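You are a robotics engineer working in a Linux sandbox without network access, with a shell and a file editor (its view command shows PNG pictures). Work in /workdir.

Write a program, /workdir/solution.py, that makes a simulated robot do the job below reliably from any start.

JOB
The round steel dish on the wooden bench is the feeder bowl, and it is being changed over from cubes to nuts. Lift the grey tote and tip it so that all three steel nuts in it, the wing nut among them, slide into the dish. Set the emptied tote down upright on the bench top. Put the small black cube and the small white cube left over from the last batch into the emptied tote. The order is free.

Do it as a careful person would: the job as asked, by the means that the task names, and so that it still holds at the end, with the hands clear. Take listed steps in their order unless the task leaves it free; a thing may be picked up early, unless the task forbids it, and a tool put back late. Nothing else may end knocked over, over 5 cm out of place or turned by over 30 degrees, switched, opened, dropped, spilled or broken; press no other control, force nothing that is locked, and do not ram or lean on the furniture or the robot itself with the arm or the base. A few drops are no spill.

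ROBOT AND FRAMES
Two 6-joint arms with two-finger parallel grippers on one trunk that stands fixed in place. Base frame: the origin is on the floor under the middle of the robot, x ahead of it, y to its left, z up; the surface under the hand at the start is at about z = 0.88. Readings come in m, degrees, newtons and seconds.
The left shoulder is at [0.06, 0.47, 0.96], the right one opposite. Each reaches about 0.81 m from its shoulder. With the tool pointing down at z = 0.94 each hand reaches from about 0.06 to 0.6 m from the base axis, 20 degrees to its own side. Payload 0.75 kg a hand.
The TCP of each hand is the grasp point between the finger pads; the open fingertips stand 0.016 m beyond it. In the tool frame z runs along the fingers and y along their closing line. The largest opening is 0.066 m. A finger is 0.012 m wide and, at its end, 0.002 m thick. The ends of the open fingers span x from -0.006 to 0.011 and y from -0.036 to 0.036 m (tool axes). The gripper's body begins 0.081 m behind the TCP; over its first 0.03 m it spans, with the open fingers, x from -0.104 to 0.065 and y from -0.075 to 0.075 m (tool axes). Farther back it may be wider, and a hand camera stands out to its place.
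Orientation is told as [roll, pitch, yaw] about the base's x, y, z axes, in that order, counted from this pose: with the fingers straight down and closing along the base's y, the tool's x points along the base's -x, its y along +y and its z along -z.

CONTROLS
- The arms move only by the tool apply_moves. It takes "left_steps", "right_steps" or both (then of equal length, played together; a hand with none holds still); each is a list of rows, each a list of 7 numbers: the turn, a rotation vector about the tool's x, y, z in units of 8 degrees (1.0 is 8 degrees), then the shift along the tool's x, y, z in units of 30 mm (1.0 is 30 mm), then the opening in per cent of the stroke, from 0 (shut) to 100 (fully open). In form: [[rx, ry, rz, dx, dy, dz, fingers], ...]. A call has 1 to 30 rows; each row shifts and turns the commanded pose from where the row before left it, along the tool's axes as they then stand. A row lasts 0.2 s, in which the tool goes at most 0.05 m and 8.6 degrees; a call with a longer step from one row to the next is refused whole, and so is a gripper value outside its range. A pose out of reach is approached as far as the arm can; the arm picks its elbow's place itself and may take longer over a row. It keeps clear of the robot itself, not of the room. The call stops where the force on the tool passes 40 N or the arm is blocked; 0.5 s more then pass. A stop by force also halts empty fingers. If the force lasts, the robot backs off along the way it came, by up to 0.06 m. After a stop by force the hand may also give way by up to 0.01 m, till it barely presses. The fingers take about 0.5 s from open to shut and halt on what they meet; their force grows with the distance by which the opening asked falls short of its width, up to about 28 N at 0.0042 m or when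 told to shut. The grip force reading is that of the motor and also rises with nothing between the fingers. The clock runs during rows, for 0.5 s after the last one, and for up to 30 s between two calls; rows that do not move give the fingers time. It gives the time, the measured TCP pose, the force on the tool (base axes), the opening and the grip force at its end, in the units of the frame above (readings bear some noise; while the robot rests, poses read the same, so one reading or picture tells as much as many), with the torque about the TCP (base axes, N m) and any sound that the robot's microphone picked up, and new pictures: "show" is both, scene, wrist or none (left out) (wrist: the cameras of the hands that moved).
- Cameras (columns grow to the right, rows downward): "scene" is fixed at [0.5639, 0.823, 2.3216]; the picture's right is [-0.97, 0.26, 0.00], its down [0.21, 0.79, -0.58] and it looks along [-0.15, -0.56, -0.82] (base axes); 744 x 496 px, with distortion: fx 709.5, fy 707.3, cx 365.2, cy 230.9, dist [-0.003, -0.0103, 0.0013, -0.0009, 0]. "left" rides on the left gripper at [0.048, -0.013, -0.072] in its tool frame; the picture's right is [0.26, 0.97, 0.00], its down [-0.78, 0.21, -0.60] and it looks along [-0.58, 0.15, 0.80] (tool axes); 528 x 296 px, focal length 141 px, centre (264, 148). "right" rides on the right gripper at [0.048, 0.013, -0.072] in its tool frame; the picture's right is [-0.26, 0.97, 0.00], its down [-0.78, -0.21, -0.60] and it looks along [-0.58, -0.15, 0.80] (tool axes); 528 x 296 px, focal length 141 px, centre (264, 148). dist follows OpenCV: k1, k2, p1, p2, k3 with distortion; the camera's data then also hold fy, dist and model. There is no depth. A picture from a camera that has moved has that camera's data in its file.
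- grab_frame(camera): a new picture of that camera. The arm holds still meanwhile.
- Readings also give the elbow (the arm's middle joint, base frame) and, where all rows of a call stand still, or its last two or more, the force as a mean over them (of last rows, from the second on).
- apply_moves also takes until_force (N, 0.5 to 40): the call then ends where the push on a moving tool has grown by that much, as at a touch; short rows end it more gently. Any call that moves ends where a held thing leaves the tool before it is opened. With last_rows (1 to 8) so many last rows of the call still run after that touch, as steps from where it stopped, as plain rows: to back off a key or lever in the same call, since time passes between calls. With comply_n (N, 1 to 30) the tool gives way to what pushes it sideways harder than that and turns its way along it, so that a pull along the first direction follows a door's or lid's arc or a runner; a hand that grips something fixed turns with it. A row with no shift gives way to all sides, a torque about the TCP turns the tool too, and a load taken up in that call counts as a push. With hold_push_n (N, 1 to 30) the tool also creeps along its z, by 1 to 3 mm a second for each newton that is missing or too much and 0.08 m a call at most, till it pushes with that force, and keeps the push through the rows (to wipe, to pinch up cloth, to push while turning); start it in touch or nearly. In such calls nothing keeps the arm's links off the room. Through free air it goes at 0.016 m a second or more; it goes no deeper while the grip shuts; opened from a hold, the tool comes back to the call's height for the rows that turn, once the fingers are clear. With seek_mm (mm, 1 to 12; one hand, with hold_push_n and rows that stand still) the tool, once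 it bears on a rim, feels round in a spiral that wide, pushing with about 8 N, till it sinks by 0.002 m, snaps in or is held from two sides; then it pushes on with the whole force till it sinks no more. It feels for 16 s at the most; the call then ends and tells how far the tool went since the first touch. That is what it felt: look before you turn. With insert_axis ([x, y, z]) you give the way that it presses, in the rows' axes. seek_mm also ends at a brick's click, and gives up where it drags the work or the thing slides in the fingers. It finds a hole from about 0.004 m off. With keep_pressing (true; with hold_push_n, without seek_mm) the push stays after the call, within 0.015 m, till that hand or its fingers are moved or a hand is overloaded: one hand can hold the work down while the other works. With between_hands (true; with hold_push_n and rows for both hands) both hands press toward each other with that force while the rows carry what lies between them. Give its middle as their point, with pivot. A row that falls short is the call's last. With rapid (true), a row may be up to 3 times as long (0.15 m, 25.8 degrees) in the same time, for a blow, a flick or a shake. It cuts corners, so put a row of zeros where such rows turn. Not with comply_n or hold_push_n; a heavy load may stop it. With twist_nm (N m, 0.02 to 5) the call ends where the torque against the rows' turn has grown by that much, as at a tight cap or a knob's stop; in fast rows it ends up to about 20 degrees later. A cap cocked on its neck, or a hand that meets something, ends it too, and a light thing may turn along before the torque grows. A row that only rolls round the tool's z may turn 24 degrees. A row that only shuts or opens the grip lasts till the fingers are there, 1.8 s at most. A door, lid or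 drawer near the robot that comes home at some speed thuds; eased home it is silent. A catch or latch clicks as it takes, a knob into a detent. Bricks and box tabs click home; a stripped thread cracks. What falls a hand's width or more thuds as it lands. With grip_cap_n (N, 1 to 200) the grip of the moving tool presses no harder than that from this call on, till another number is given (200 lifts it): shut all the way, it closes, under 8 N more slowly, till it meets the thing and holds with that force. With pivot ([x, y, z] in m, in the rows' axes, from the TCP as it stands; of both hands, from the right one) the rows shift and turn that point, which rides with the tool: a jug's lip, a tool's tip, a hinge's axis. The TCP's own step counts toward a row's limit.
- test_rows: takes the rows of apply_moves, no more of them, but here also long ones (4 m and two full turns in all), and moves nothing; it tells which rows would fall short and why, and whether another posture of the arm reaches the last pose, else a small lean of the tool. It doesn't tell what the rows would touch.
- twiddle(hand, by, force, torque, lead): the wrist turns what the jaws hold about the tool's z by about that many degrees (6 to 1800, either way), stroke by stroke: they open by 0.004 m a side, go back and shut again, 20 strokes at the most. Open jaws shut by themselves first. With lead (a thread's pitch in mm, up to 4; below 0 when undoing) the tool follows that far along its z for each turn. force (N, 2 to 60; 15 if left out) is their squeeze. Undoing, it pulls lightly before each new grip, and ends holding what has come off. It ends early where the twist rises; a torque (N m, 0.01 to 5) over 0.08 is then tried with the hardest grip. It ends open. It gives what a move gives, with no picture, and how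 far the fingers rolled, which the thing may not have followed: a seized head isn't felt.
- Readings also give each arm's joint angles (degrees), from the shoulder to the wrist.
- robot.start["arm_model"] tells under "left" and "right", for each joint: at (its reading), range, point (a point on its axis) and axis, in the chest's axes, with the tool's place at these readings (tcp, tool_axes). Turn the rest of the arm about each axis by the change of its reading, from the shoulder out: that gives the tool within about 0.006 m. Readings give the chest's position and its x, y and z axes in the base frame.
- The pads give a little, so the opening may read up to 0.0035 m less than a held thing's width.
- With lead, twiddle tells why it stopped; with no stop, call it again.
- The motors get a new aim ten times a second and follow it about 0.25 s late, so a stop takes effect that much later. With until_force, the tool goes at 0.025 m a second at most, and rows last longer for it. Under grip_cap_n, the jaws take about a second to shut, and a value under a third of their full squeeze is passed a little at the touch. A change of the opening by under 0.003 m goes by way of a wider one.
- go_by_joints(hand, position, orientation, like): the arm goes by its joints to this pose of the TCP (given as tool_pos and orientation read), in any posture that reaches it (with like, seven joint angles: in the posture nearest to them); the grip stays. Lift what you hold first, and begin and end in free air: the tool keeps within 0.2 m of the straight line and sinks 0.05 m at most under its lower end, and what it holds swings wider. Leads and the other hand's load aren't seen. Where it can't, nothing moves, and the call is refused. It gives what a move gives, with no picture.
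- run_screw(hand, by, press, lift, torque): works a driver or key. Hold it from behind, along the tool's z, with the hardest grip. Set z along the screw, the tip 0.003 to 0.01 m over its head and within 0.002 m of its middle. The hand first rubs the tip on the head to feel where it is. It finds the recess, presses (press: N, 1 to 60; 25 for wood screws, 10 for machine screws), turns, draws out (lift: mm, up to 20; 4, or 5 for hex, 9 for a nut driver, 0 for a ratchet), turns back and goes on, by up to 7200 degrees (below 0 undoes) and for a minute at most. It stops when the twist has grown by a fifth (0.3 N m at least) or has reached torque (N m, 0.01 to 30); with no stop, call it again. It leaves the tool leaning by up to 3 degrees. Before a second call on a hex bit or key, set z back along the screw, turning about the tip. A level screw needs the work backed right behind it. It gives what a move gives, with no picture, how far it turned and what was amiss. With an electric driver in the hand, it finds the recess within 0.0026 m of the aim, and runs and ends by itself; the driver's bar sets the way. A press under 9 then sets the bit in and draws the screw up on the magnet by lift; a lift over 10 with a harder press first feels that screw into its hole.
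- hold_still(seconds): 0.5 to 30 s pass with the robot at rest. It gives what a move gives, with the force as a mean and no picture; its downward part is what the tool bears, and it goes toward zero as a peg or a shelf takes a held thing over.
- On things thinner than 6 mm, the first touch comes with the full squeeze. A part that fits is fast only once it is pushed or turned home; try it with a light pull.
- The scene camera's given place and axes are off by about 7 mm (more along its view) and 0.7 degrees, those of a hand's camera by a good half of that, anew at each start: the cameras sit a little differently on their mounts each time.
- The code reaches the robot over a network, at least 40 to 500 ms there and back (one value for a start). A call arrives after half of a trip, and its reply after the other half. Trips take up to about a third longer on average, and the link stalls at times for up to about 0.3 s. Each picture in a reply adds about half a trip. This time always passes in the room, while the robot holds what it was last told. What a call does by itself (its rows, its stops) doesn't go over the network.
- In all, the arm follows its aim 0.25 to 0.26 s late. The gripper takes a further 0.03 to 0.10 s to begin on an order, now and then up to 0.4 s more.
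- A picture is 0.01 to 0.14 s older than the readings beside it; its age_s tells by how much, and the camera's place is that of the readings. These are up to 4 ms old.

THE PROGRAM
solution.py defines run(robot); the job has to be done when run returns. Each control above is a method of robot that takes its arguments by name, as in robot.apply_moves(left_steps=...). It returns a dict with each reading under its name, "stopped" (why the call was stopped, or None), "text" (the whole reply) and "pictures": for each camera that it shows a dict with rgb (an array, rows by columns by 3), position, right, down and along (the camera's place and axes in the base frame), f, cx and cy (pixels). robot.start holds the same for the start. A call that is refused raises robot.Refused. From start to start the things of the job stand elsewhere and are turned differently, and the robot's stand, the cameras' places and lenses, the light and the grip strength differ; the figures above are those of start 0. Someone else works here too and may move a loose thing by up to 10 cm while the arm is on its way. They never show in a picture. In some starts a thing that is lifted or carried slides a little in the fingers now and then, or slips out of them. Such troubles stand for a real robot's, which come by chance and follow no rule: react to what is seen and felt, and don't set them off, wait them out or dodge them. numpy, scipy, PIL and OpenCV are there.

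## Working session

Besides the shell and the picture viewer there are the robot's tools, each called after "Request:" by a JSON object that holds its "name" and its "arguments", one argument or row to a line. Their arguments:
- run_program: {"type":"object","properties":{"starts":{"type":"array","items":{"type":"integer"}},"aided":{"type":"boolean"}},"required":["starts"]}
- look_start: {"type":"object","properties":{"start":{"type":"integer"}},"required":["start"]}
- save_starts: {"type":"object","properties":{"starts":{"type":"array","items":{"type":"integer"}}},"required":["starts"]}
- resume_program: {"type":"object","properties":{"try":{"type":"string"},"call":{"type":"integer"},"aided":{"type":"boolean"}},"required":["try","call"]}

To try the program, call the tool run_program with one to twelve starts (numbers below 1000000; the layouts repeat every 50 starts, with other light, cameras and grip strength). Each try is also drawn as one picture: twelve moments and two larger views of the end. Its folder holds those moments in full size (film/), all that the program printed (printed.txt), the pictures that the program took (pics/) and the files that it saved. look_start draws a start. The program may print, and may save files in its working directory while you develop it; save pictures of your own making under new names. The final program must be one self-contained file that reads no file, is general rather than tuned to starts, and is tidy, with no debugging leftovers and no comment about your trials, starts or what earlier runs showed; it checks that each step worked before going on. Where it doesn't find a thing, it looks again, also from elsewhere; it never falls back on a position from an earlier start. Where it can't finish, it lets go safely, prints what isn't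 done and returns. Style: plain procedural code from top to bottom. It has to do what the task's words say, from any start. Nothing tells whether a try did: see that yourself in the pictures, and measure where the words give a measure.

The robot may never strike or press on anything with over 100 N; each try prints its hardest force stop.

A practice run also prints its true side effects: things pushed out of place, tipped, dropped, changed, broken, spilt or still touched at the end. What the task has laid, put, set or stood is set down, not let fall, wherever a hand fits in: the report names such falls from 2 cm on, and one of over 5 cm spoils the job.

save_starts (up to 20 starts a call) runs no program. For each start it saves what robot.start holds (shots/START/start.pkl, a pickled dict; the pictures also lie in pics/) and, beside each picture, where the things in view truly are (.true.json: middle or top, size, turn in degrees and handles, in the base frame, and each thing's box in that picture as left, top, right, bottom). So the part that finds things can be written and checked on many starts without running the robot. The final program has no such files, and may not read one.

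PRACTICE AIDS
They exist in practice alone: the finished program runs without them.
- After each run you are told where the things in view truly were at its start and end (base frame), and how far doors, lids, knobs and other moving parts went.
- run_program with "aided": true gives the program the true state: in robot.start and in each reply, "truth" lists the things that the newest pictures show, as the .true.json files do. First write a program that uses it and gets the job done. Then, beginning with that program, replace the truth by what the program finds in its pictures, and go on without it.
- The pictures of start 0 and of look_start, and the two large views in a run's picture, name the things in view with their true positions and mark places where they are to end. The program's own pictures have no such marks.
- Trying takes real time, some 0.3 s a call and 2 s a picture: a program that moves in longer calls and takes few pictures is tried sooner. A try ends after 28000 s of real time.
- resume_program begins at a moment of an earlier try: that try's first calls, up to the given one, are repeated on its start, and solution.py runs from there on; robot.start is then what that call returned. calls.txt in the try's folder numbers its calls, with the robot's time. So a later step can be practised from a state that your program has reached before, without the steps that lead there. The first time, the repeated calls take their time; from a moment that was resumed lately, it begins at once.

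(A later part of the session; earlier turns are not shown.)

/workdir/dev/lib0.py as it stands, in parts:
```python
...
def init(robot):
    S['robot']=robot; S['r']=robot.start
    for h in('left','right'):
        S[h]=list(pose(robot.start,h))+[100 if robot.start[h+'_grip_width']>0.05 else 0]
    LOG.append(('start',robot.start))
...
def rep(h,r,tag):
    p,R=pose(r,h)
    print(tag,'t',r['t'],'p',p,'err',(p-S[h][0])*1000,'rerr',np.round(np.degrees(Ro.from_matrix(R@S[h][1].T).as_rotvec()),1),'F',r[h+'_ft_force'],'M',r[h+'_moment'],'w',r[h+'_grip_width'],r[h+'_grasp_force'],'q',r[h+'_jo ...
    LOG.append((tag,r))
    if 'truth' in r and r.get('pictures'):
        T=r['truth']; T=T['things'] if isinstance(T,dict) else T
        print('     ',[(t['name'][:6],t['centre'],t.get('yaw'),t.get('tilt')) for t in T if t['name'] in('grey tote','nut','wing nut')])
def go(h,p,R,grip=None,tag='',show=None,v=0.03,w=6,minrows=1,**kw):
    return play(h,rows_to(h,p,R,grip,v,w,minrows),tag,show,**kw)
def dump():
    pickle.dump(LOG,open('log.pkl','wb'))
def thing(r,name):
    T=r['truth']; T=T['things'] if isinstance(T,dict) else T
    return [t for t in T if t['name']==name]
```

```bash
cd /workdir; ls runs runs/004_start1 runs/004_start1/pics; grep -E "^(still|above|near|in|shut|hold|lift|  )" runs/004_start1/printed.txt | cut -c1-230; cat runs/004_start1/calls.txt | cut -c1-150
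```

```text
runs:
004_start1

runs/004_start1:
calls.txt
film
film.png
log.pkl
pics
printed.txt
solution.py

runs/004_start1/pics:
000_left.json
000_left.png
000_right.json
000_right.png
000_scene.json
000_scene.png
003_right.json
003_right.png
003_scene.json
003_scene.png
004_right.json
004_right.png
004_scene.json
004_scene.png
005_right.json
005_right.png
005_scene.json
005_scene.png
006_right.json
006_right.png
006_scene.json
006_scene.png
008_right.json
008_right.png
008_scene.json
008_scene.png
009_right.json
009_right.png
009_scene.json
009_scene.png
011_right.json
011_right.png
011_scene.json
011_scene.png
012_right.json
012_right.png
012_scene.json
012_scene.png
014_right.json
014_right.png
014_scene.json
014_scene.png
still t 0.9 p [ 0.2867 -0.2079  1.188 ] err [0.  0.1 0. ] rerr [0. 0. 0.] F [0.9, 0.3, 0.2] M [-0.12, 0.07, -0.02] w 0.0661 0.1 q [49.1, 3.7, 0.0, 60.2, 0.1, 116.6, 48.9] None
still t 1.9 p [ 0.2867 -0.2079  1.188 ] err [0.  0.1 0. ] rerr [0. 0. 0.] F [0.2, -0.5, 0.2] M [-0.09, 0.11, 0.03] w 0.0661 0.1 q [49.1, 3.7, 0.0, 60.2, 0.1, 116.6, 48.9] None
above t 5.8 p [ 0.3283 -0.0415  1.1472] err [ 0.3    -2.6771  2.3111] rerr [-0.  -0.3 -0.7] F [-13.9, -20.5, -16.2] M [0.19, -0.23, -0.12] w 0.0661 0.0 q [54.7, 30.3, 0.0, 29.4, 8.6, 107.5, -31.2] None
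      [('grey t', [0.42, 0.0, 0.94], -90.0, 0), ('nut', [0.42, 0.0, 0.888], -90.0, 0), ('wing n', [0.45, -0.025, 0.894], -90.0, 0), ('nut', [0.42, -0.05, 0.888], -90.0, 0)]
near t 7.6 p [ 0.3305 -0.0114  1.033 ] err [  2.5      1.541  -15.2963] rerr [-1.5  0.9 -0.5] F [14.3, 20.6, 7.4] M [-0.13, 0.19, 0.02] w 0.0661 0.0 q [56.5, 28.6, 0.0, 55.1, 8.0, 85.4, -32.9] None
      [('grey t', [0.42, 0.0, 0.94], -90.0, 0), ('nut', [0.42, 0.0, 0.888], -90.0, 0), ('wing n', [0.45, -0.025, 0.894], -90.0, 0), ('nut', [0.42, -0.05, 0.888], -90.0, 0)]
in t 9.7 p [0.3297 0.0059 0.9824] err [ 1.7    -0.5705  6.5481] rerr [ 0.4 -0.5 -0.2] F [1.3, 2.1, 5.8] M [-0.3, 0.1, 0.0] w 0.0661 0.0 q [57.7, 29.9, 0.0, 63.0, 8.0, 73.9, -33.5] None
      [('grey t', [0.42, 0.0, 0.94], -90.0, 0), ('nut', [0.42, 0.0, 0.888], -90.0, 0), ('wing n', [0.45, -0.025, 0.894], -90.0, 0), ('nut', [0.42, -0.05, 0.888], -90.0, 0)]
shut t 11.7 p [0.3299 0.0066 0.9819] err [1.9    0.1295 6.0481] rerr [ 0.5 -0.5 -0.8] F [-0.6, 0.5, 6.8] M [-0.21, -0.37, -0.35] w 0.0106 32.7 q [57.7, 29.9, 0.0, 63.1, 7.9, 73.6, -32.9] None
      [('grey t', [0.425, 0.002, 0.94], -89.0, 0), ('nut', [0.425, 0.002, 0.888], -89.0, 0), ('wing n', [0.455, -0.023, 0.894], -89.0, 0), ('nut', [0.425, -0.048, 0.888], -89.0, 0)]
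hold t 13.7 p [0.33   0.0066 0.9819] err [2.     0.1295 6.0481] rerr [ 0.5 -0.5 -0.8] F [0.4, -0.1, 7.2] M [-0.11, -0.47, -0.35] w 0.0106 32.9 q [57.7, 29.9, 0.0, 63.1, 7.9, 73.6, -32.9] None
lift1 t 15.3 p [0.3274 0.0035 1.0084] err [-0.6    -2.9705 -7.4519] rerr [-1.   0.6 -0.2] F [-13.3, -21.7, -13.7] M [0.19, 0.23, 0.02] w 0.0084 32.9 q [57.7, 30.5, 0.0, 56.9, 7.9, 81.1, -32.5] None
      [('grey t', [0.414, 0.002, 0.953], -87.0, 9), ('nut', [0.407, 0.001, 0.902], -87.0, 9), ('wing n', [0.438, -0.022, 0.903], -87.0, 9), ('nut', [0.409, -0.049, 0.902], -87.0, 9)]
lift2 t 17.7 p [0.3284 0.0053 1.069 ] err [ 0.4    -1.1705 -6.8519] rerr [-1.   0.6 -0.2] F [-16.2, -26.0, -20.0] M [0.19, 0.28, -0.04] w 0.0084 33.5 q [57.7, 34.5, 0.0, 38.2, 7.9, 95.7, -30.5] None
      [('grey t', [0.415, 0.005, 1.013], -87.0, 10), ('nut', [0.407, 0.004, 0.962], -87.0, 10), ('wing n', [0.438, -0.019, 0.962], -86.0, 10), ('nut', [0.409, -0.046, 0.962], -87.0, 10)]
hold t 20.8 p [0.3285 0.0057 1.069 ] err [ 0.5    -0.7705 -6.8519] rerr [-1.   0.6 -0.1] F [-14.2, -21.0, -15.3] M [0.21, 0.25, -0.03] w 0.0084 32.8 q [57.7, 34.7, 0.0, 37.9, 7.9, 95.8, -30.5] None
lift2 t 21.8 p [0.3285 0.0058 1.069 ] err [ 0.5    -0.6705 -6.8519] rerr [-1.   0.6 -0.1] F [-12.6, -20.3, -14.8] M [0.2, 0.3, -0.01] w 0.0084 33.0 q [57.7, 34.7, 0.0, 37.9, 7.9, 95.8, -30.5] None
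      [('grey t', [0.415, 0.005, 1.013], -87.0, 10), ('nut', [0.407, 0.005, 0.961], -87.0, 10), ('wing n', [0.438, -0.018, 0.962], -86.0, 10), ('nut', [0.409, -0.045, 0.961], -87.0, 10)]
      [('grey t', [0.422, 0.008, 0.94], -87.0, 0), ('nut', [0.423, 0.009, 0.888], -86.0, 0), ('wing n', [0.454, -0.015, 0.894], -86.0, 0), ('nut', [0.425, -0.042, 0.888], -87.0, 0)]
      [('grey t', [0.422, 0.008, 0.94], -87.0, 0), ('nut', [0.423, 0.009, 0.888], -86.0, 0), ('wing n', [0.454, -0.015, 0.894], -86.0, 0), ('nut', [0.425, -0.042, 0.888], -87.0, 0)]
1 0.9 s apply_moves
2 1.9 s apply_moves
3 5.8 s apply_moves
4 7.6 s apply_moves
5 9.7 s apply_moves
6 11.7 s apply_moves
7 13.7 s hold_still
8 15.3 s apply_moves
9 17.7 s apply_moves
10 20.8 s hold_still
11 21.8 s apply_moves
12 24.8 s apply_moves
13 26.8 s apply_moves
14 28.6 s apply_moves
```

View /workdir/runs/004_start1/film.png

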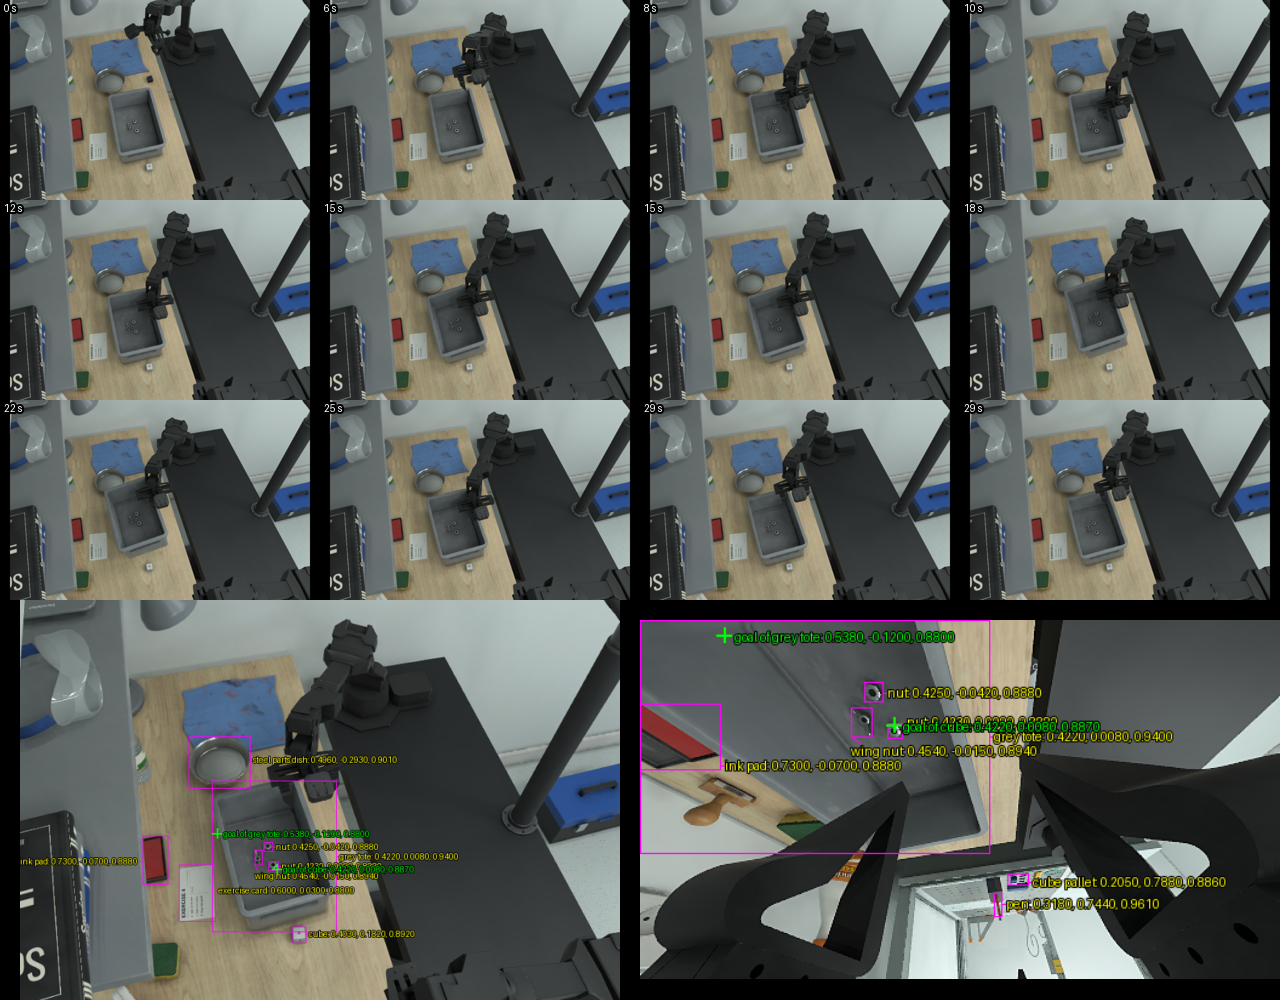

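```bash
cd /workdir; cat > dev/mont.py <<'E'
import sys,glob
from PIL import Image,ImageDraw
def mont(files,out,cols=2,scale=1.5,crop=None):
    ims=[Image.open(f).convert('RGB') if isinstance(f,str) else Image.fromarray(f) for f in files]
    if crop: ims=[i.crop(crop) for i in ims]
    ims=[i.resize((int(i.width*scale),int(i.height*scale)),Image.BICUBIC) for i in ims]
    w=max(i.width for i in ims);h=max(i.height for i in ims)
    W=Image.new('RGB',(w*cols,h*((len(ims)+cols-1)//cols)))
    for k,i in enumerate(ims):
        if isinstance(files[k],str): ImageDraw.Draw(i).text((2,2),'/'.join(files[k].split('/')[-3:]),fill=(255,255,0))
        W.paste(i,(w*(k%cols),h*(k//cols)))
    W.save(out)
if __name__=='__main__':
    mont(sys.argv[3:],'/tmp/a.png',int(sys.argv[1]),float(sys.argv[2]))
E
python3 dev/mont.py 2 1.5 runs/004_start1/pics/0{03,04,05,06,09,12}_right.png
```

```text
(no output)
```

View /tmp/a.png

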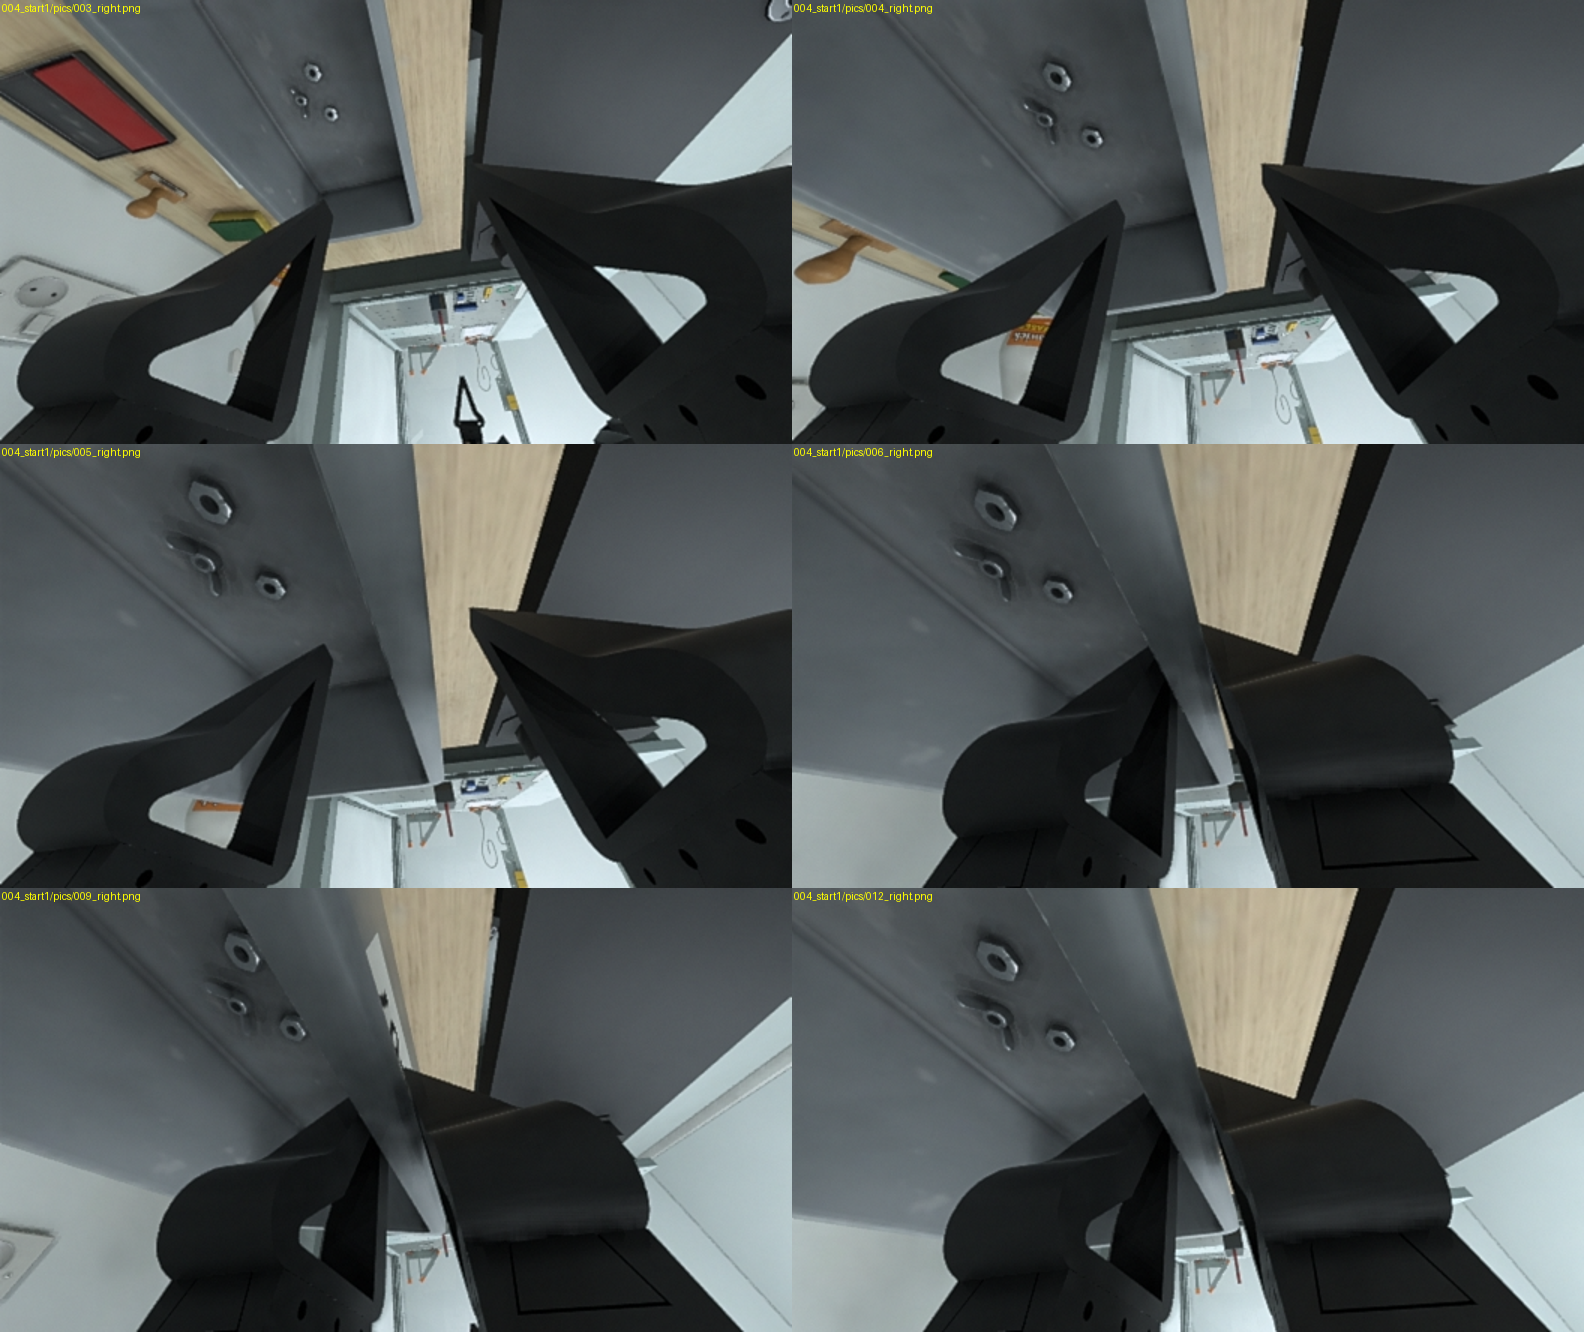

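```bash
cd /workdir; python3 dev/mont.py 2 1.05 shots/{8,15,6,43}/pics/000_scene.png
```

```text
(no output)
```

View /tmp/a.png

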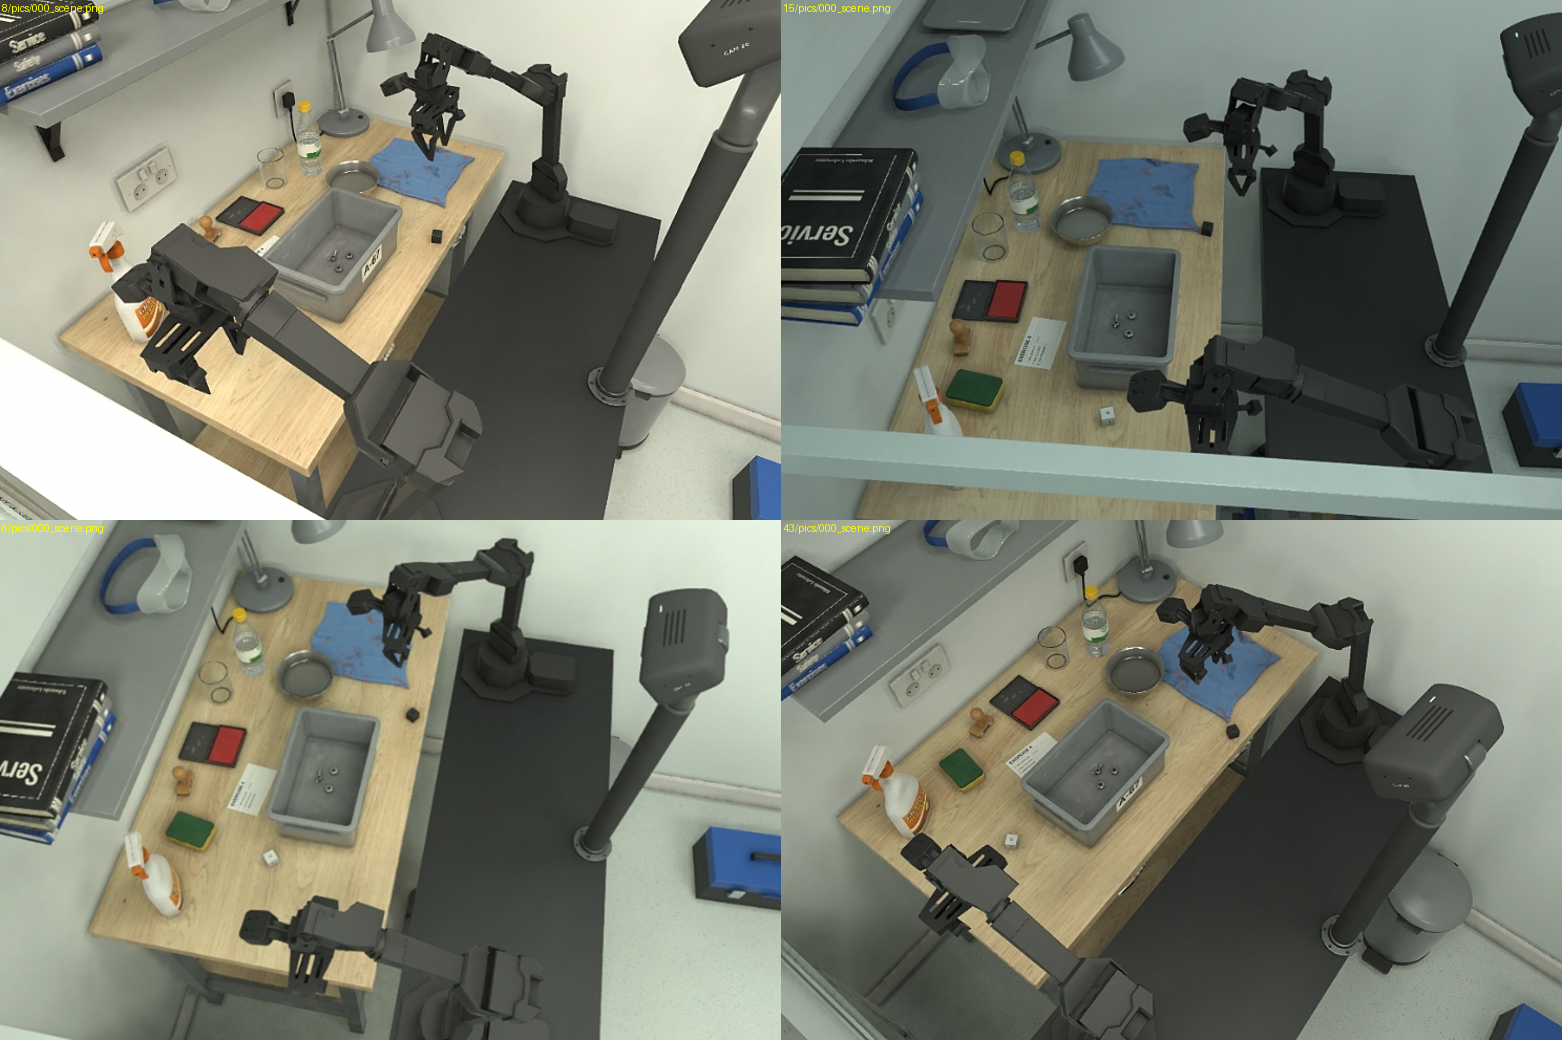

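```bash
cd /workdir; cat > /tmp/tri.py <<'E'
import pickle,json,numpy as np
np.set_printoptions(precision=3,suppress=True)
off={8:(0,0),15:(781,0),6:(0,520),43:(781,520)}
def ray(s,u,v):
    d=pickle.load(open(f'shots/{s}/start.pkl','rb'))['pictures']['scene']
    T=json.load(open(f'shots/{s}/pics/000_scene.true.json'))['things'][0]['centre']
    u=(u-off[s][0])/1.05;v=(v-off[s][1])/1.05
    r=d['along']+d['right']*(u-d['cx'])/d['f']+d['down']*(v-d['cy'])/d['f']
    return d['position']-np.array([T[0],T[1],0]),r/np.linalg.norm(r)
def tri(*o):
    A=0;b=0
    for x in o:
        p,r=ray(*x);M=np.eye(3)-np.outer(r,r);A=A+M;b=b+M@p
    return np.linalg.solve(A,b)
print('lamp mouth',tri((8,391,40),(15,1097,64),(6,318,528),(43,1195,532)))
print('glass foot',tri((8,274,182),(15,994,251),(6,220,695),(43,1058,662)))
print('glass top',tri((8,270,154),(15,988,222),(6,212,672),(43,1051,635)))
print('lid',tri((8,305,106),(15,1017,157),(6,239,614),(43,1091,592)))
print('shelf corner',tri((8,44,116),(15,936,291),(6,122,812),(43,826,712)))
print('bench corner',tri((8,505,151),(15,1222,150),(6,448,597),(43,1316,652)))
E
python3 /tmp/tri.py
cat > dev/kin.py <<'E'
import numpy as np
from scipy.spatial.transform import Rotation as Ro
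np.set_printoptions(precision=3,suppress=True,linewidth=200)
X,Y,Z=np.eye(3)
DOWN=np.diag([-1.,1.,-1.])
def rot(axis,deg):
    a=np.asarray(axis,float); return Ro.from_rotvec(a/np.linalg.norm(a)*np.radians(deg)).as_matrix()
def ik(p,R,sh=np.array([.06,-.47,.96])):
    w=p-0.2*R[:,2]-sh
    q1=np.degrees(np.arctan2(w[1],w[0])); r=np.hypot(w[0],w[1]); D=np.linalg.norm(w)
    L1=np.hypot(.3,.06);L2=.3;o=np.degrees(np.arctan2(.06,.3))
    c=(D*D-L1*L1-L2*L2)/(2*L1*L2)
    if abs(c)>1: return np.full(6,np.nan),w+sh
    e=np.arccos(c)
    q2=np.degrees(np.arctan2(r,w[2])-np.arctan2(L2*np.sin(e),L1+L2*np.cos(e)))-o
    q3=np.degrees(e)+o
    F=rot(Z,q1)@rot(Y,q2+q3)   # z along forearm
    a=Ro.from_matrix(F.T@R).as_euler('ZYZ',degrees=True)
    return np.array([q1,q2,q3,*a]),w+sh
if __name__=='__main__':
    print(ik(np.array([0.3285,0.0057,1.069]),Ro.from_euler('xyz',[0.6,-14,89.7],degrees=True).as_matrix()@DOWN),[57.7, 34.7, 37.9, 7.9, 95.8, -30.5])
    # tote axes: x=b, y=a, z=u
    for lam in (20,30):
      G=rot(X,lam)@rot(Z,90)@DOWN; gp=np.array([-.094,0,0])+G[:,2]*0.035; lip=np.array([.088,.138,0])
      for dish in([.44,-.324],[.614,-.26],[.567,-.193]):
        for daz in (-90,-115):
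          print(lam,dish,daz)
          for th,ph in((0,40),(30,40),(60,40),(80,30),(95,22),(110,22),(125,22),(140,22)):
            Rt=rot(Z,daz)@rot(Y,th)@rot(Z,-ph)
            low=min((Rt@(np.array([.088,.138,-.12])-lip))[2],0)
            c=np.array([*dish,0.945-low])-Rt@lip
            p=c+Rt@gp;R=Rt@G
            q,w=ik(p,R)
            print('   ',th,'tcp',p,'wrist',w,'q',np.round(q))
E
python3 dev/kin.py | head -64
```

```text
lamp mouth [ 0.112 -0.495  1.222]
glass foot [ 0.333 -0.212  0.882]
glass top [ 0.334 -0.213  0.977]
lid [ 0.274 -0.312  1.086]
shelf corner [0.186 0.375 1.42 ]
bench corner [-0.192 -0.658  0.877]
(array([ 57.68 ,  34.511,  38.063,   7.923,  95.748, -30.492]), array([ 0.33 , -0.043,  1.263])) [57.7, 34.7, 37.9, 7.9, 95.8, -30.5]
20 [0.44, -0.324] -90
    0 tcp [ 0.46  -0.104  1.032] wrist [ 0.408 -0.06   1.22 ] q [ 50.  44.  30. -21. 105.  84.]
    30 tcp [ 0.46  -0.117  1.131] wrist [ 0.408 -0.173  1.315] q [41. 24. 45.  2. 88. 85.]
    60 tcp [ 0.46  -0.185  1.179] wrist [ 0.408 -0.326  1.312] q [22.  4. 75. 36. 68. 67.]
    80 tcp [ 0.422 -0.253  1.177] wrist [ 0.363 -0.432  1.244] q [  7. -10. 104.  71.  65.  30.]
    95 tcp [ 0.391 -0.31   1.163] wrist [ 0.328 -0.5    1.172] q [ -6. -14. 122.  91.  78.   4.]
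    110 tcp [ 0.391 -0.367  1.159] wrist [ 0.328 -0.552  1.119] q [-17.  -8. 127. 101.  94.  -2.]
    125 tcp [ 0.391 -0.421  1.141] wrist [ 0.328 -0.59   1.054] q [-24.   2. 130. 107. 110.  -6.]
    140 tcp [ 0.391 -0.468  1.109] wrist [ 0.328 -0.609  0.982] q [-27.  16. 131. 112. 124. -10.]
20 [0.44, -0.324] -115
    0 tcp [ 0.552 -0.133  1.032] wrist [ 0.523 -0.071  1.22 ] q [nan nan nan nan nan nan]
    30 tcp [ 0.546 -0.145  1.131] wrist [ 0.475 -0.173  1.315] q [nan nan nan nan nan nan]
    60 tcp [ 0.517 -0.207  1.179] wrist [ 0.41  -0.312  1.312] q [24.  6. 73. 18. 56. 94.]
    80 tcp [ 0.453 -0.252  1.177] wrist [ 0.324 -0.39   1.244] q [ 17. -16. 110.  60.  33.  49.]
    95 tcp [ 0.402 -0.291  1.163] wrist [ 0.264 -0.436  1.172] q [ 10. -27. 133. 106.  39.  -0.]
    110 tcp [ 0.378 -0.342  1.159] wrist [ 0.242 -0.484  1.119] q [ -4. -28. 144. 121.  62. -12.]
    125 tcp [ 0.355 -0.391  1.141] wrist [ 0.226 -0.517  1.054] q [-16. -19. 153. 129.  89. -19.]
    140 tcp [ 0.335 -0.434  1.109] wrist [ 0.218 -0.535  0.982] q [-22.  -0. 158. 129. 118. -29.]
20 [0.614, -0.26] -90
    0 tcp [ 0.634 -0.04   1.032] wrist [0.582 0.004 1.22 ] q [nan nan nan nan nan nan]
    30 tcp [ 0.634 -0.053  1.131] wrist [ 0.582 -0.109  1.315] q [nan nan nan nan nan nan]
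    60 tcp [ 0.634 -0.121  1.179] wrist [ 0.582 -0.262  1.312] q [nan nan nan nan nan nan]
    80 tcp [ 0.596 -0.189  1.177] wrist [ 0.537 -0.368  1.244] q [12. 27. 54. 64. 65. 45.]
    95 tcp [ 0.565 -0.246  1.163] wrist [ 0.502 -0.436  1.172] q [ 4. 18. 83. 92. 67. 12.]
    110 tcp [ 0.565 -0.303  1.159] wrist [ 0.502 -0.488  1.119] q [ -2.  20.  90. 107.  79.   4.]
    125 tcp [ 0.565 -0.357  1.141] wrist [ 0.502 -0.526  1.054] q [ -7.  26.  94. 119.  92.   0.]
    140 tcp [ 0.565 -0.404  1.109] wrist [ 0.502 -0.545  0.982] q [-10.  34.  96. 129. 105.  -1.]
20 [0.614, -0.26] -115
    0 tcp [ 0.726 -0.069  1.032] wrist [ 0.697 -0.007  1.22 ] q [nan nan nan nan nan nan]
    30 tcp [ 0.72  -0.081  1.131] wrist [ 0.649 -0.109  1.315] q [nan nan nan nan nan nan]
    60 tcp [ 0.691 -0.143  1.179] wrist [ 0.584 -0.248  1.312] q [nan nan nan nan nan nan]
    80 tcp [ 0.627 -0.188  1.177] wrist [ 0.498 -0.326  1.244] q [18. 21. 65. 48. 37. 63.]
    95 tcp [ 0.576 -0.227  1.163] wrist [ 0.438 -0.372  1.172] q [ 15.   8.  97. 108.  34.  -1.]
    110 tcp [ 0.552 -0.278  1.159] wrist [ 0.416 -0.42   1.119] q [  8.   6. 110. 131.  53. -19.]
    125 tcp [ 0.529 -0.327  1.141] wrist [ 0.4   -0.453  1.054] q [  3.  10. 120. 142.  76. -26.]
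    140 tcp [ 0.509 -0.37   1.109] wrist [ 0.392 -0.471  0.982] q [ -0.  19. 125. 149. 100. -28.]
20 [0.567, -0.193] -90
    0 tcp [0.587 0.027 1.032] wrist [0.535 0.071 1.22 ] q [nan nan nan nan nan nan]
    30 tcp [0.587 0.014 1.131] wrist [ 0.535 -0.042  1.315] q [nan nan nan nan nan nan]
    60 tcp [ 0.587 -0.054  1.179] wrist [ 0.535 -0.195  1.312] q [nan nan nan nan nan nan]
    80 tcp [ 0.549 -0.122  1.177] wrist [ 0.49  -0.301  1.244] q [21. 21. 65. 62. 55. 46.]
    95 tcp [ 0.518 -0.179  1.163] wrist [ 0.455 -0.369  1.172] q [14. 11. 93. 96. 57.  8.]
    110 tcp [ 0.518 -0.236  1.159] wrist [ 0.455 -0.421  1.119] q [  7.  12. 101. 112.  72.  -3.]
    125 tcp [ 0.518 -0.29   1.141] wrist [ 0.455 -0.459  1.054] q [  2.  18. 107. 123.  88.  -8.]
    140 tcp [ 0.518 -0.337  1.109] wrist [ 0.455 -0.478  0.982] q [ -1.  27. 110. 133. 105. -10.]
20 [0.567, -0.193] -115
    0 tcp [ 0.679 -0.002  1.032] wrist [0.65 0.06 1.22] q [nan nan nan nan nan nan]
    30 tcp [ 0.673 -0.014  1.131] wrist [ 0.602 -0.042  1.315] q [nan nan nan nan nan nan]
    60 tcp [ 0.644 -0.076  1.179] wrist [ 0.537 -0.181  1.312] q [nan nan nan nan nan nan]
    80 tcp [ 0.58  -0.121  1.177] wrist [ 0.451 -0.259  1.244] q [28. 17. 70. 38. 28. 74.]
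    95 tcp [ 0.529 -0.16   1.163] wrist [ 0.391 -0.305  1.172] q [ 27.   4. 102. 122.  24. -13.]
    110 tcp [ 0.505 -0.211  1.159] wrist [ 0.369 -0.353  1.119] q [ 21.   1. 117. 145.  46. -31.]
    125 tcp [ 0.482 -0.26   1.141] wrist [ 0.353 -0.386  1.054] q [ 16.   4. 128. 153.  73. -36.]
    140 tcp [ 0.462 -0.303  1.109] wrist [ 0.345 -0.404  0.982] q [ 13.  14. 133. 159. 100. -36.]
30 [0.44, -0.324] -90
    0 tcp [ 0.465 -0.107  1.035] wrist [ 0.388 -0.043  1.208] q [ 52.  42.  35. -31. 102.  86.]
    30 tcp [ 0.465 -0.121  1.131] wrist [ 0.388 -0.152  1.313] q [44. 24. 47. -9. 87. 89.]
    60 tcp [ 0.465 -0.189  1.178] wrist [ 0.388 -0.307  1.32 ] q [26.  2. 75. 24. 64. 76.]
    80 tcp [ 0.427 -0.256  1.175] wrist [ 0.34  -0.418  1.254] q [ 10. -14. 106.  62.  54.  37.]
    95 tcp [ 0.396 -0.312  1.161] wrist [ 0.304 -0.488  1.183] q [ -4. -20. 125.  90.  66.   8.]
    110 tcp [ 0.396 -0.369  1.156] wrist [ 0.304 -0.544  1.132] q [-17. -14. 130. 101.  83.   1.]
    125 tcp [ 0.396 -0.422  1.138] wrist [ 0.304 -0.585  1.069] q [-25.  -4. 134. 108. 100.  -4.]
    140 tcp [ 0.396 -0.468  1.106] wrist [ 0.304 -0.608  0.997] q [-30.  10. 136. 113. 115.  -7.]Exception ignored on flushing sys.stdout:
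BrokenPipeError: [Errno 32] Broken pipe
```

```bash
cd /workdir/dev; cat > plan.py <<'E'
from kin import *
import json,itertools
LAY=[]
for s in range(50):
    T=json.load(open(f'../shots/{s}/pics/000_scene.true.json'))['things']
    g=lambda n:[np.array(t['centre']) for t in T if t['name']==n]
    LAY.append((g('grey tote')[0][:2],g('steel parts dish')[0][:2]))
def boxpts(lo,hi,st=0.012):
    ax=[np.linspace(l,h,max(2,int((h-l)/st)+1)) for l,h in zip(lo,hi)]
    P=np.stack(np.meshgrid(*ax,indexing='ij'),-1).reshape(-1,3)
    return P[(np.isclose(P,lo)|np.isclose(P,hi)).any(1)]
TP=np.vstack([boxpts([-.1,-.15,-.012],[.1,.15,0]),boxpts([-.091,-.141,-.12],[.091,.141,0])])
HP=np.vstack([boxpts([-.112,-.023,-.14],[-.06,.023,-.09]),boxpts([-.06,-.055,-.14],[.04,.055,-.07]),boxpts([.04,0,-.1],[.066,.026,-.068]),boxpts([-.035,-.035,-.235],[.035,.035,-.14])])
def cyl(P,c,r,z0,z1):
    a=np.hypot(P[:,0]-c[0],P[:,1]-c[1])-r; b=np.maximum(z0-P[:,2],P[:,2]-z1)
    return (np.hypot(np.maximum(a,0),np.maximum(b,0))+np.minimum(np.maximum(a,b),0)).min()
def clear(T,dish,c,Rt,p,R):
    q,w=ik(p,R)
    if np.isnan(q[0]): return None,q
    F=rot(Z,q[0])@rot(Y,q[1]+q[2])
    fa=w-np.outer(np.linspace(0,.3,16),F[:,2])
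    tp=c+TP@Rt.T; hp=p+HP@R.T; A=np.vstack([tp,hp])
    o={}
    o['bottle']=min(cyl(A,T+[.28,-.32],.034,.88,1.04),cyl(A,T+[.28,-.32],.017,.88,1.096))
    o['glass']=cyl(A,T+[.335,-.215],.04,.88,.98)
    o['lamp']=min(cyl(A,T+[.115,-.5],.06,1.2,1.35),cyl(fa,T+[.115,-.5],.06,1.2,1.35)-.03)
    o['dish']=cyl(A,dish,.075,.88,.922)
    o['wall']=A[:,1].min()-(T[1]-.664)
    o['bench']=min(hp[:,2].min()-.88,1)
    l=(fa-c)@Rt; d=np.maximum(np.maximum(np.array([-.1,-.15,-.12])-l,l-np.array([.1,.15,0])),0)
    o['arm']=np.linalg.norm(d,axis=1).min()-.028
    return o,q
if __name__=='__main__':
  for lam,yw,daz,ph in itertools.product((20,28),(90,-90),(-105,-120,-135),(15,25)):
    G=rot(X,lam)@rot(Z,yw)@DOWN; gp=np.array([-.094,0,0])+G[:,2]*0.035; lip=np.array([.088,.138,0])
    m={};Q=[]
    for T,dish in LAY:
        for th in (85,95,110,125,140):
            Rt=rot(Z,daz)@rot(Y,th)@rot(Z,-ph)
            z=np.interp(th,[85,95,110,140],[.975,.96,.945,.94])
            c=np.array([*dish,z])-Rt@lip-0.015*rot(Z,daz)@X
            o,q=clear(T,dish,c,Rt,c+Rt@gp,Rt@G);Q.append(q)
            if o:
                for k in o: m[k]=min(m.get(k,9),o[k])
    Q=np.array(Q);Q[:,3]%=360
    print(lam,yw,daz,ph,{k:int(v*1000) for k,v in m.items()},np.round(Q.min(0)[2:5]),np.round(Q.max(0)[2:5]))
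E
python3 plan.py
```

```text
20 90 -105 15 {'bottle': 63, 'glass': 107, 'lamp': 30, 'dish': 8, 'wall': 70, 'bench': 26, 'arm': 44} [83. 79. 21.] [155. 152. 123.]
20 90 -105 25 {'bottle': 38, 'glass': 98, 'lamp': 5, 'dish': 7, 'wall': 47, 'bench': 39, 'arm': 20} [69. 65. 28.] [146. 146. 118.]
20 90 -120 15 {'bottle': 59, 'glass': 74, 'lamp': 46, 'dish': 8, 'wall': 128, 'bench': 26, 'arm': 69} [81. 35.  1.] [167. 268. 121.]
20 90 -120 25 {'bottle': 35, 'glass': 67, 'lamp': 24, 'dish': 7, 'wall': 95, 'bench': 39, 'arm': 50} [70. 37.  9.] [160. 165. 114.]
20 90 -135 15 {'bottle': 42, 'glass': 49, 'lamp': 71, 'dish': 8, 'wall': 180, 'bench': 26, 'arm': 85} [73.  4.  1.] [169. 316. 120.]
20 90 -135 25 {'bottle': 18, 'glass': 45, 'lamp': 39, 'dish': 7, 'wall': 154, 'bench': 39, 'arm': 80} [66.  1.  7.] [169. 360. 111.]
20 -90 -105 15 {'bottle': 63, 'glass': 107, 'lamp': 45, 'dish': 8, 'wall': 70, 'bench': 26, 'arm': 44} [83. 79. 21.] [155. 152. 123.]
20 -90 -105 25 {'bottle': 38, 'glass': 98, 'lamp': 15, 'dish': 7, 'wall': 47, 'bench': 39, 'arm': 20} [69. 65. 28.] [146. 146. 118.]
20 -90 -120 15 {'bottle': 59, 'glass': 74, 'lamp': 74, 'dish': 8, 'wall': 128, 'bench': 26, 'arm': 69} [81. 35.  1.] [167. 268. 121.]
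20 -90 -120 25 {'bottle': 35, 'glass': 67, 'lamp': 37, 'dish': 7, 'wall': 95, 'bench': 39, 'arm': 50} [70. 37.  9.] [160. 165. 114.]
20 -90 -135 15 {'bottle': 42, 'glass': 49, 'lamp': 89, 'dish': 8, 'wall': 200, 'bench': 26, 'arm': 85} [73.  4.  1.] [169. 316. 120.]
20 -90 -135 25 {'bottle': 18, 'glass': 45, 'lamp': 62, 'dish': 7, 'wall': 159, 'bench': 39, 'arm': 80} [66.  1.  7.] [169. 360. 111.]
28 90 -105 15 {'bottle': 63, 'glass': 107, 'lamp': 32, 'dish': 8, 'wall': 76, 'bench': 36, 'arm': 39} [85. 70. 10.] [159. 159. 115.]
28 90 -105 25 {'bottle': 38, 'glass': 98, 'lamp': 11, 'dish': 7, 'wall': 49, 'bench': 52, 'arm': 23} [71. 49. 20.] [149. 150. 110.]
28 90 -120 15 {'bottle': 59, 'glass': 74, 'lamp': 53, 'dish': 8, 'wall': 140, 'bench': 36, 'arm': 66} [80.  3.  2.] [170. 353. 111.]
28 90 -120 25 {'bottle': 35, 'glass': 67, 'lamp': 29, 'dish': 7, 'wall': 103, 'bench': 52, 'arm': 49} [69.  1.  4.] [163. 357. 105.]
28 90 -135 15 {'bottle': 42, 'glass': 49, 'lamp': 77, 'dish': 8, 'wall': 187, 'bench': 36, 'arm': 87} [ 69. 182.  10.] [169. 298. 112.]
28 90 -135 25 {'bottle': 18, 'glass': 45, 'lamp': 49, 'dish': 7, 'wall': 159, 'bench': 52, 'arm': 83} [ 62. 152.   4.] [170. 353.  99.]
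28 -90 -105 15 {'bottle': 63, 'glass': 107, 'lamp': 47, 'dish': 8, 'wall': 76, 'bench': 36, 'arm': 39} [85. 70. 10.] [159. 159. 115.]
28 -90 -105 25 {'bottle': 38, 'glass': 98, 'lamp': 20, 'dish': 7, 'wall': 49, 'bench': 52, 'arm': 23} [71. 49. 20.] [149. 150. 110.]
28 -90 -120 15 {'bottle': 59, 'glass': 74, 'lamp': 78, 'dish': 8, 'wall': 140, 'bench': 36, 'arm': 66} [80.  3.  2.] [170. 353. 111.]
28 -90 -120 25 {'bottle': 35, 'glass': 67, 'lamp': 39, 'dish': 7, 'wall': 103, 'bench': 52, 'arm': 49} [69.  1.  4.] [163. 357. 105.]
28 -90 -135 15 {'bottle': 42, 'glass': 49, 'lamp': 89, 'dish': 8, 'wall': 211, 'bench': 36, 'arm': 87} [ 69. 182.  10.] [169. 298. 112.]
28 -90 -135 25 {'bottle': 18, 'glass': 45, 'lamp': 66, 'dish': 7, 'wall': 174, 'bench': 52, 'arm': 83} [ 62. 152.   4.] [170. 353.  99.]
```

```bash
cd /workdir/dev; sed -i "s/if 'truth' in r and r.get('pictures'):/if 'truth' in r:/" lib0.py; cat > e2.py <<'E'
def run(robot):
    init(robot); h='right'
    c=np.array(thing(robot.start,'grey tote')[0]['centre']); c[2]=1.0
    dish=np.array(thing(robot.start,'steel parts dish')[0]['centre'])[:2]
    G=rot(X,20)@rot(Z,90)@DOWN
    z=G[:,2]
    gp=np.array([-.094,0,0])+z*0.035; lip=np.array([.088,.138,0])
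    go(h,c+gp-z*0.14,G,tag='above')
    go(h,c+gp,G,tag='in',v=0.015)
    go(h,c+gp,G,grip=0,tag='shut',show='both',minrows=3)
    go(h,c+gp+[0,-0.02,0.09],G,tag='lift',v=0.012,show='both')
    def put(cen,daz,th,ph,**k):
        Rt=rot(Z,daz)@rot(Y,th)@rot(Z,-ph)
        return go(h,cen+Rt@gp,Rt@G,tag=f'th{th}',**k)
    def putlip(p,daz,th,ph,**k):
        Rt=rot(Z,daz)@rot(Y,th)@rot(Z,-ph)
        print('want centre',np.array(p)-Rt@lip-Rt[:,2]*.06)
        return put(np.array(p)-Rt@lip,daz,th,ph,**k)
    put(np.array([0.38,-0.15,1.1]),-60,10,40,w=5,v=.02,show='both')
    put(np.array([0.38,-0.15,1.12]),-80,35,40,w=3,v=.02,show='both')
    put(np.array([0.38,-0.17,1.15]),-90,65,40,w=3,v=.02,show='both')
    put(np.array([0.38,-0.19,1.14]),-95,80,40,w=3,v=.02,show='both')
    daz=-108
    aim=np.array([*dish,0])-0.015*rot(Z,daz)@X
    putlip(aim+Z*0.99,daz,85,20,w=3,v=.02,show='both')
    for th in (95,105,110,115,120,125,130,135):
        putlip(aim+Z*np.interp(th,[85,95,110,140],[.99,.975,.96,.955]),daz,th,20,w=1.5,v=.01,show='both' if th%10==5 else None)
    putlip(aim+Z*0.99,daz,85,20,w=5,v=.02)
    put(np.array([0.38,-0.17,1.15]),-90,65,25,w=5,v=.02)
    put(np.array([0.38,-0.15,1.1]),-60,10,40,w=5,v=.02)
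    go(h,c+gp+[0,-0.02,0.09],G,tag='back',v=0.02,w=5,show='both')
    go(h,c+gp,G,tag='down',v=0.01)
    go(h,c+gp,G,grip=100,tag='open',minrows=3)
    go(h,c+gp-z*0.12,G,tag='out',show='both')
    dump()
E
cat lib0.py e2.py > ../solution.py
```

```text
(no output)
```

Request:
{"name": "run_program", "arguments": {
  "starts": [6],
  "aided": true
}}

```text
start 6: the program ran to its end; ended at 60 s after 24 calls; force stops 0; side effects: none; picture: runs/005_start6/film.png
truly, at the start (base frame, m): grey tote middle [0.42, 0.0, 0.94], turned -90.0 degrees; steel parts dish middle [0.549, -0.3, 0.903], turned -148.0 degrees; nut middle [0.42, 0.0, 0.888], turned -90.0 degrees; wing nut middle [0.45, -0.025, 0.894], turned -90.0 degrees; nut middle [0.42, -0.05, 0.888], turned -90.0 degrees; side bench top top [0.538, -0.12, 0.88], turned -90.0 degrees; cube middle [0.262, -0.243, 0.892], turned 148.0 degrees; cube middle [0.505, 0.198, 0.892], turned 43.0 degrees; pen middle [0.318, 0.744, 0.961], turned -93.0 degrees; pen middle [0.318, 0.786, 0.961], turned -88.0 degrees; cube middle [0.226, 0.746, 0.897], turned -89.0 degrees; spray bottle trigger middle [0.682, 0.352, 1.105], turned to -0.0 degrees (shut 0.0, open 20.0); worn pen middle [0.318, 0.828, 0.961], turned -96.0 degrees; microfibre cloth middle [0.433, -0.463, 0.883], its own corners [[0.286, -0.33, 0.883], [0.297, -0.59, 0.883], [0.563, -0.586, 0.883], [0.552, -0.327, 0.881]], 100% lying open; cube middle [0.226, 0.788, 0.897], turned -91.0 degrees; lid middle [0.7, -0.32, 1.09], turned -90.0 degrees
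truly, at the end (base frame, m): grey tote middle [0.412, -0.01, 0.94], turned -96.0 degrees; steel parts dish middle [0.549, -0.3, 0.903], turned -148.0 degrees; nut middle [0.519, -0.339, 0.905], turned 95.0 degrees; wing nut middle [0.506, -0.332, 0.906], turned 112.0 degrees; nut middle [0.501, -0.332, 0.912], turned -46.0 degrees; side bench top top [0.538, -0.12, 0.88], turned -90.0 degrees; cube middle [0.262, -0.243, 0.892], turned 148.0 degrees; cube middle [0.505, 0.198, 0.892], turned 43.0 degrees; exercise card middle [0.6, 0.03, 0.88], turned -96.0 degrees; pen middle [0.318, 0.744, 0.961], turned -93.0 degrees; pen middle [0.318, 0.786, 0.961], turned -88.0 degrees; cube middle [0.226, 0.746, 0.897], turned -89.0 degrees; spray bottle trigger middle [0.682, 0.352, 1.105], turned to -0.0 degrees (shut 0.0, open 20.0); worn pen middle [0.318, 0.828, 0.961], turned -96.0 degrees; ink pad middle [0.73, -0.07, 0.888], turned -90.0 degrees; cube middle [0.226, 0.788, 0.897], turned -91.0 degrees
truly, parts that move: spray bottle trigger turns from 0 (shut) to 20 (open) degrees: -0 at the start, -0 to -0 on the way, -0 at the end; desk lamp switch slides from 0 (shut) to 2 (open) mm: -0 at the start, -0 to -0 on the way, -0 at the end
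.2] None
      [('grey t', [0.498, -0.174, 1.116], 144.0, 89), ('nut', [0.519, -0.339, 0.905], 95.0, 90), ('wing n', [0.506, -0.332, 0.906], 112.0, 2), ('nut', [0.501, -0.332, 0.912], -46.0, 22)]
th65 t 45.6 p [ 0.4319 -0.1094  1.2003] err [ 1.3247 -3.0738 -8.4264] rerr [-1.  -0.2  0.8] F [-15.0, -9.6, -16.5] M [0.15, -0.37, -0.16] w 0.008 32.8 q [33.1, 3.4, 0.0, 76.5, 37.1, 54.9, 59.1] None
      [('grey t', [0.39, -0.091, 1.121], 154.0, 70), ('nut', [0.519, -0.339, 0.905], 95.0, 90), ('wing n', [0.506, -0.332, 0.906], 112.0, 2), ('nut', [0.501, -0.332, 0.912], -46.0, 22)]
th10 t 48.6 p [ 0.4041 -0.0555  1.0741] err [-1.6447 -0.0931 -4.6784] rerr [-0.3  0.9 -0.1] F [-16.6, -22.9, -18.9] M [0.64, -0.23, 0.02] w 0.0079 32.6 q [53.4, 31.7, 0.0, 42.1, -8.2, 94.1, 63.3] None
      [('grey t', [0.371, -0.119, 1.011], 164.0, 20), ('nut', [0.519, -0.339, 0.905], 95.0, 90), ('wing n', [0.506, -0.332, 0.906], 112.0, 2), ('nut', [0.501, -0.332, 0.912], -46.0, 22)]
back t 53.6 p [ 0.326  -0.0093  1.04  ] err [  0.      -1.2707 -17.1108] rerr [-1.8  1.2 -0.7] F [-7.1, -10.9, -12.8] M [0.29, 0.27, -0.13] w 0.0079 33.1 q [55.9, 25.2, 0.0, 60.3, 11.1, 80.0, -33.8] None
      [('grey t', [0.403, -0.015, 0.989], -97.0, 18), ('nut', [0.519, -0.339, 0.905], 95.0, 90), ('wing n', [0.506, -0.332, 0.906], 112.0, 2), ('nut', [0.501, -0.332, 0.912], -46.0, 22)]
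down t 56.5 p [0.3251 0.0122 0.9792] err [-0.9     0.2293 12.0892] rerr [ 0.6 -1.4  1.2] F [-0.5, 2.0, 10.0] M [-0.43, -0.69, -0.02] w 0.0092 33.0 q [57.5, 27.1, 0.0, 69.3, 11.1, 65.8, -36.9] None
      [('grey t', [0.409, -0.01, 0.945], -96.0, 4), ('nut', [0.519, -0.339, 0.905], 95.0, 90), ('wing n', [0.506, -0.332, 0.906], 112.0, 2), ('nut', [0.501, -0.332, 0.912], -46.0, 22)]
open t 58.1 p [0.3246 0.0116 0.9722] err [-1.4    -0.3707  5.0892] rerr [ 0.3 -0.3  0.6] F [-0.3, 0.2, 5.0] M [-0.35, 0.1, 0.05] w 0.0659 0.1 q [57.3, 27.7, 0.0, 69.7, 11.7, 65.8, -36.5] None
      [('grey t', [0.412, -0.01, 0.94], -96.0, 0), ('nut', [0.519, -0.339, 0.905], 95.0, 90), ('wing n', [0.506, -0.332, 0.906], 112.0, 2), ('nut', [0.501, -0.332, 0.912], -46.0, 22)]
out t 59.8 p [ 0.3258 -0.0262  1.0595] err [ -0.2      2.8717 -20.3739] rerr [-1.6  1.3  0.7] F [0.2, 2.1, -7.3] M [0.27, -0.1, -0.02] w 0.0659 0.0 q [54.6, 22.3, 0.0, 61.1, 11.8, 82.4, -35.9] None
      [('grey t', [0.412, -0.01, 0.94], -96.0, 0), ('nut', [0.519, -0.339, 0.905], 95.0, 90), ('wing n', [0.506, -0.332, 0.906], 112.0, 2), ('nut', [0.501, -0.332, 0.912], -46.0, 22)]
```

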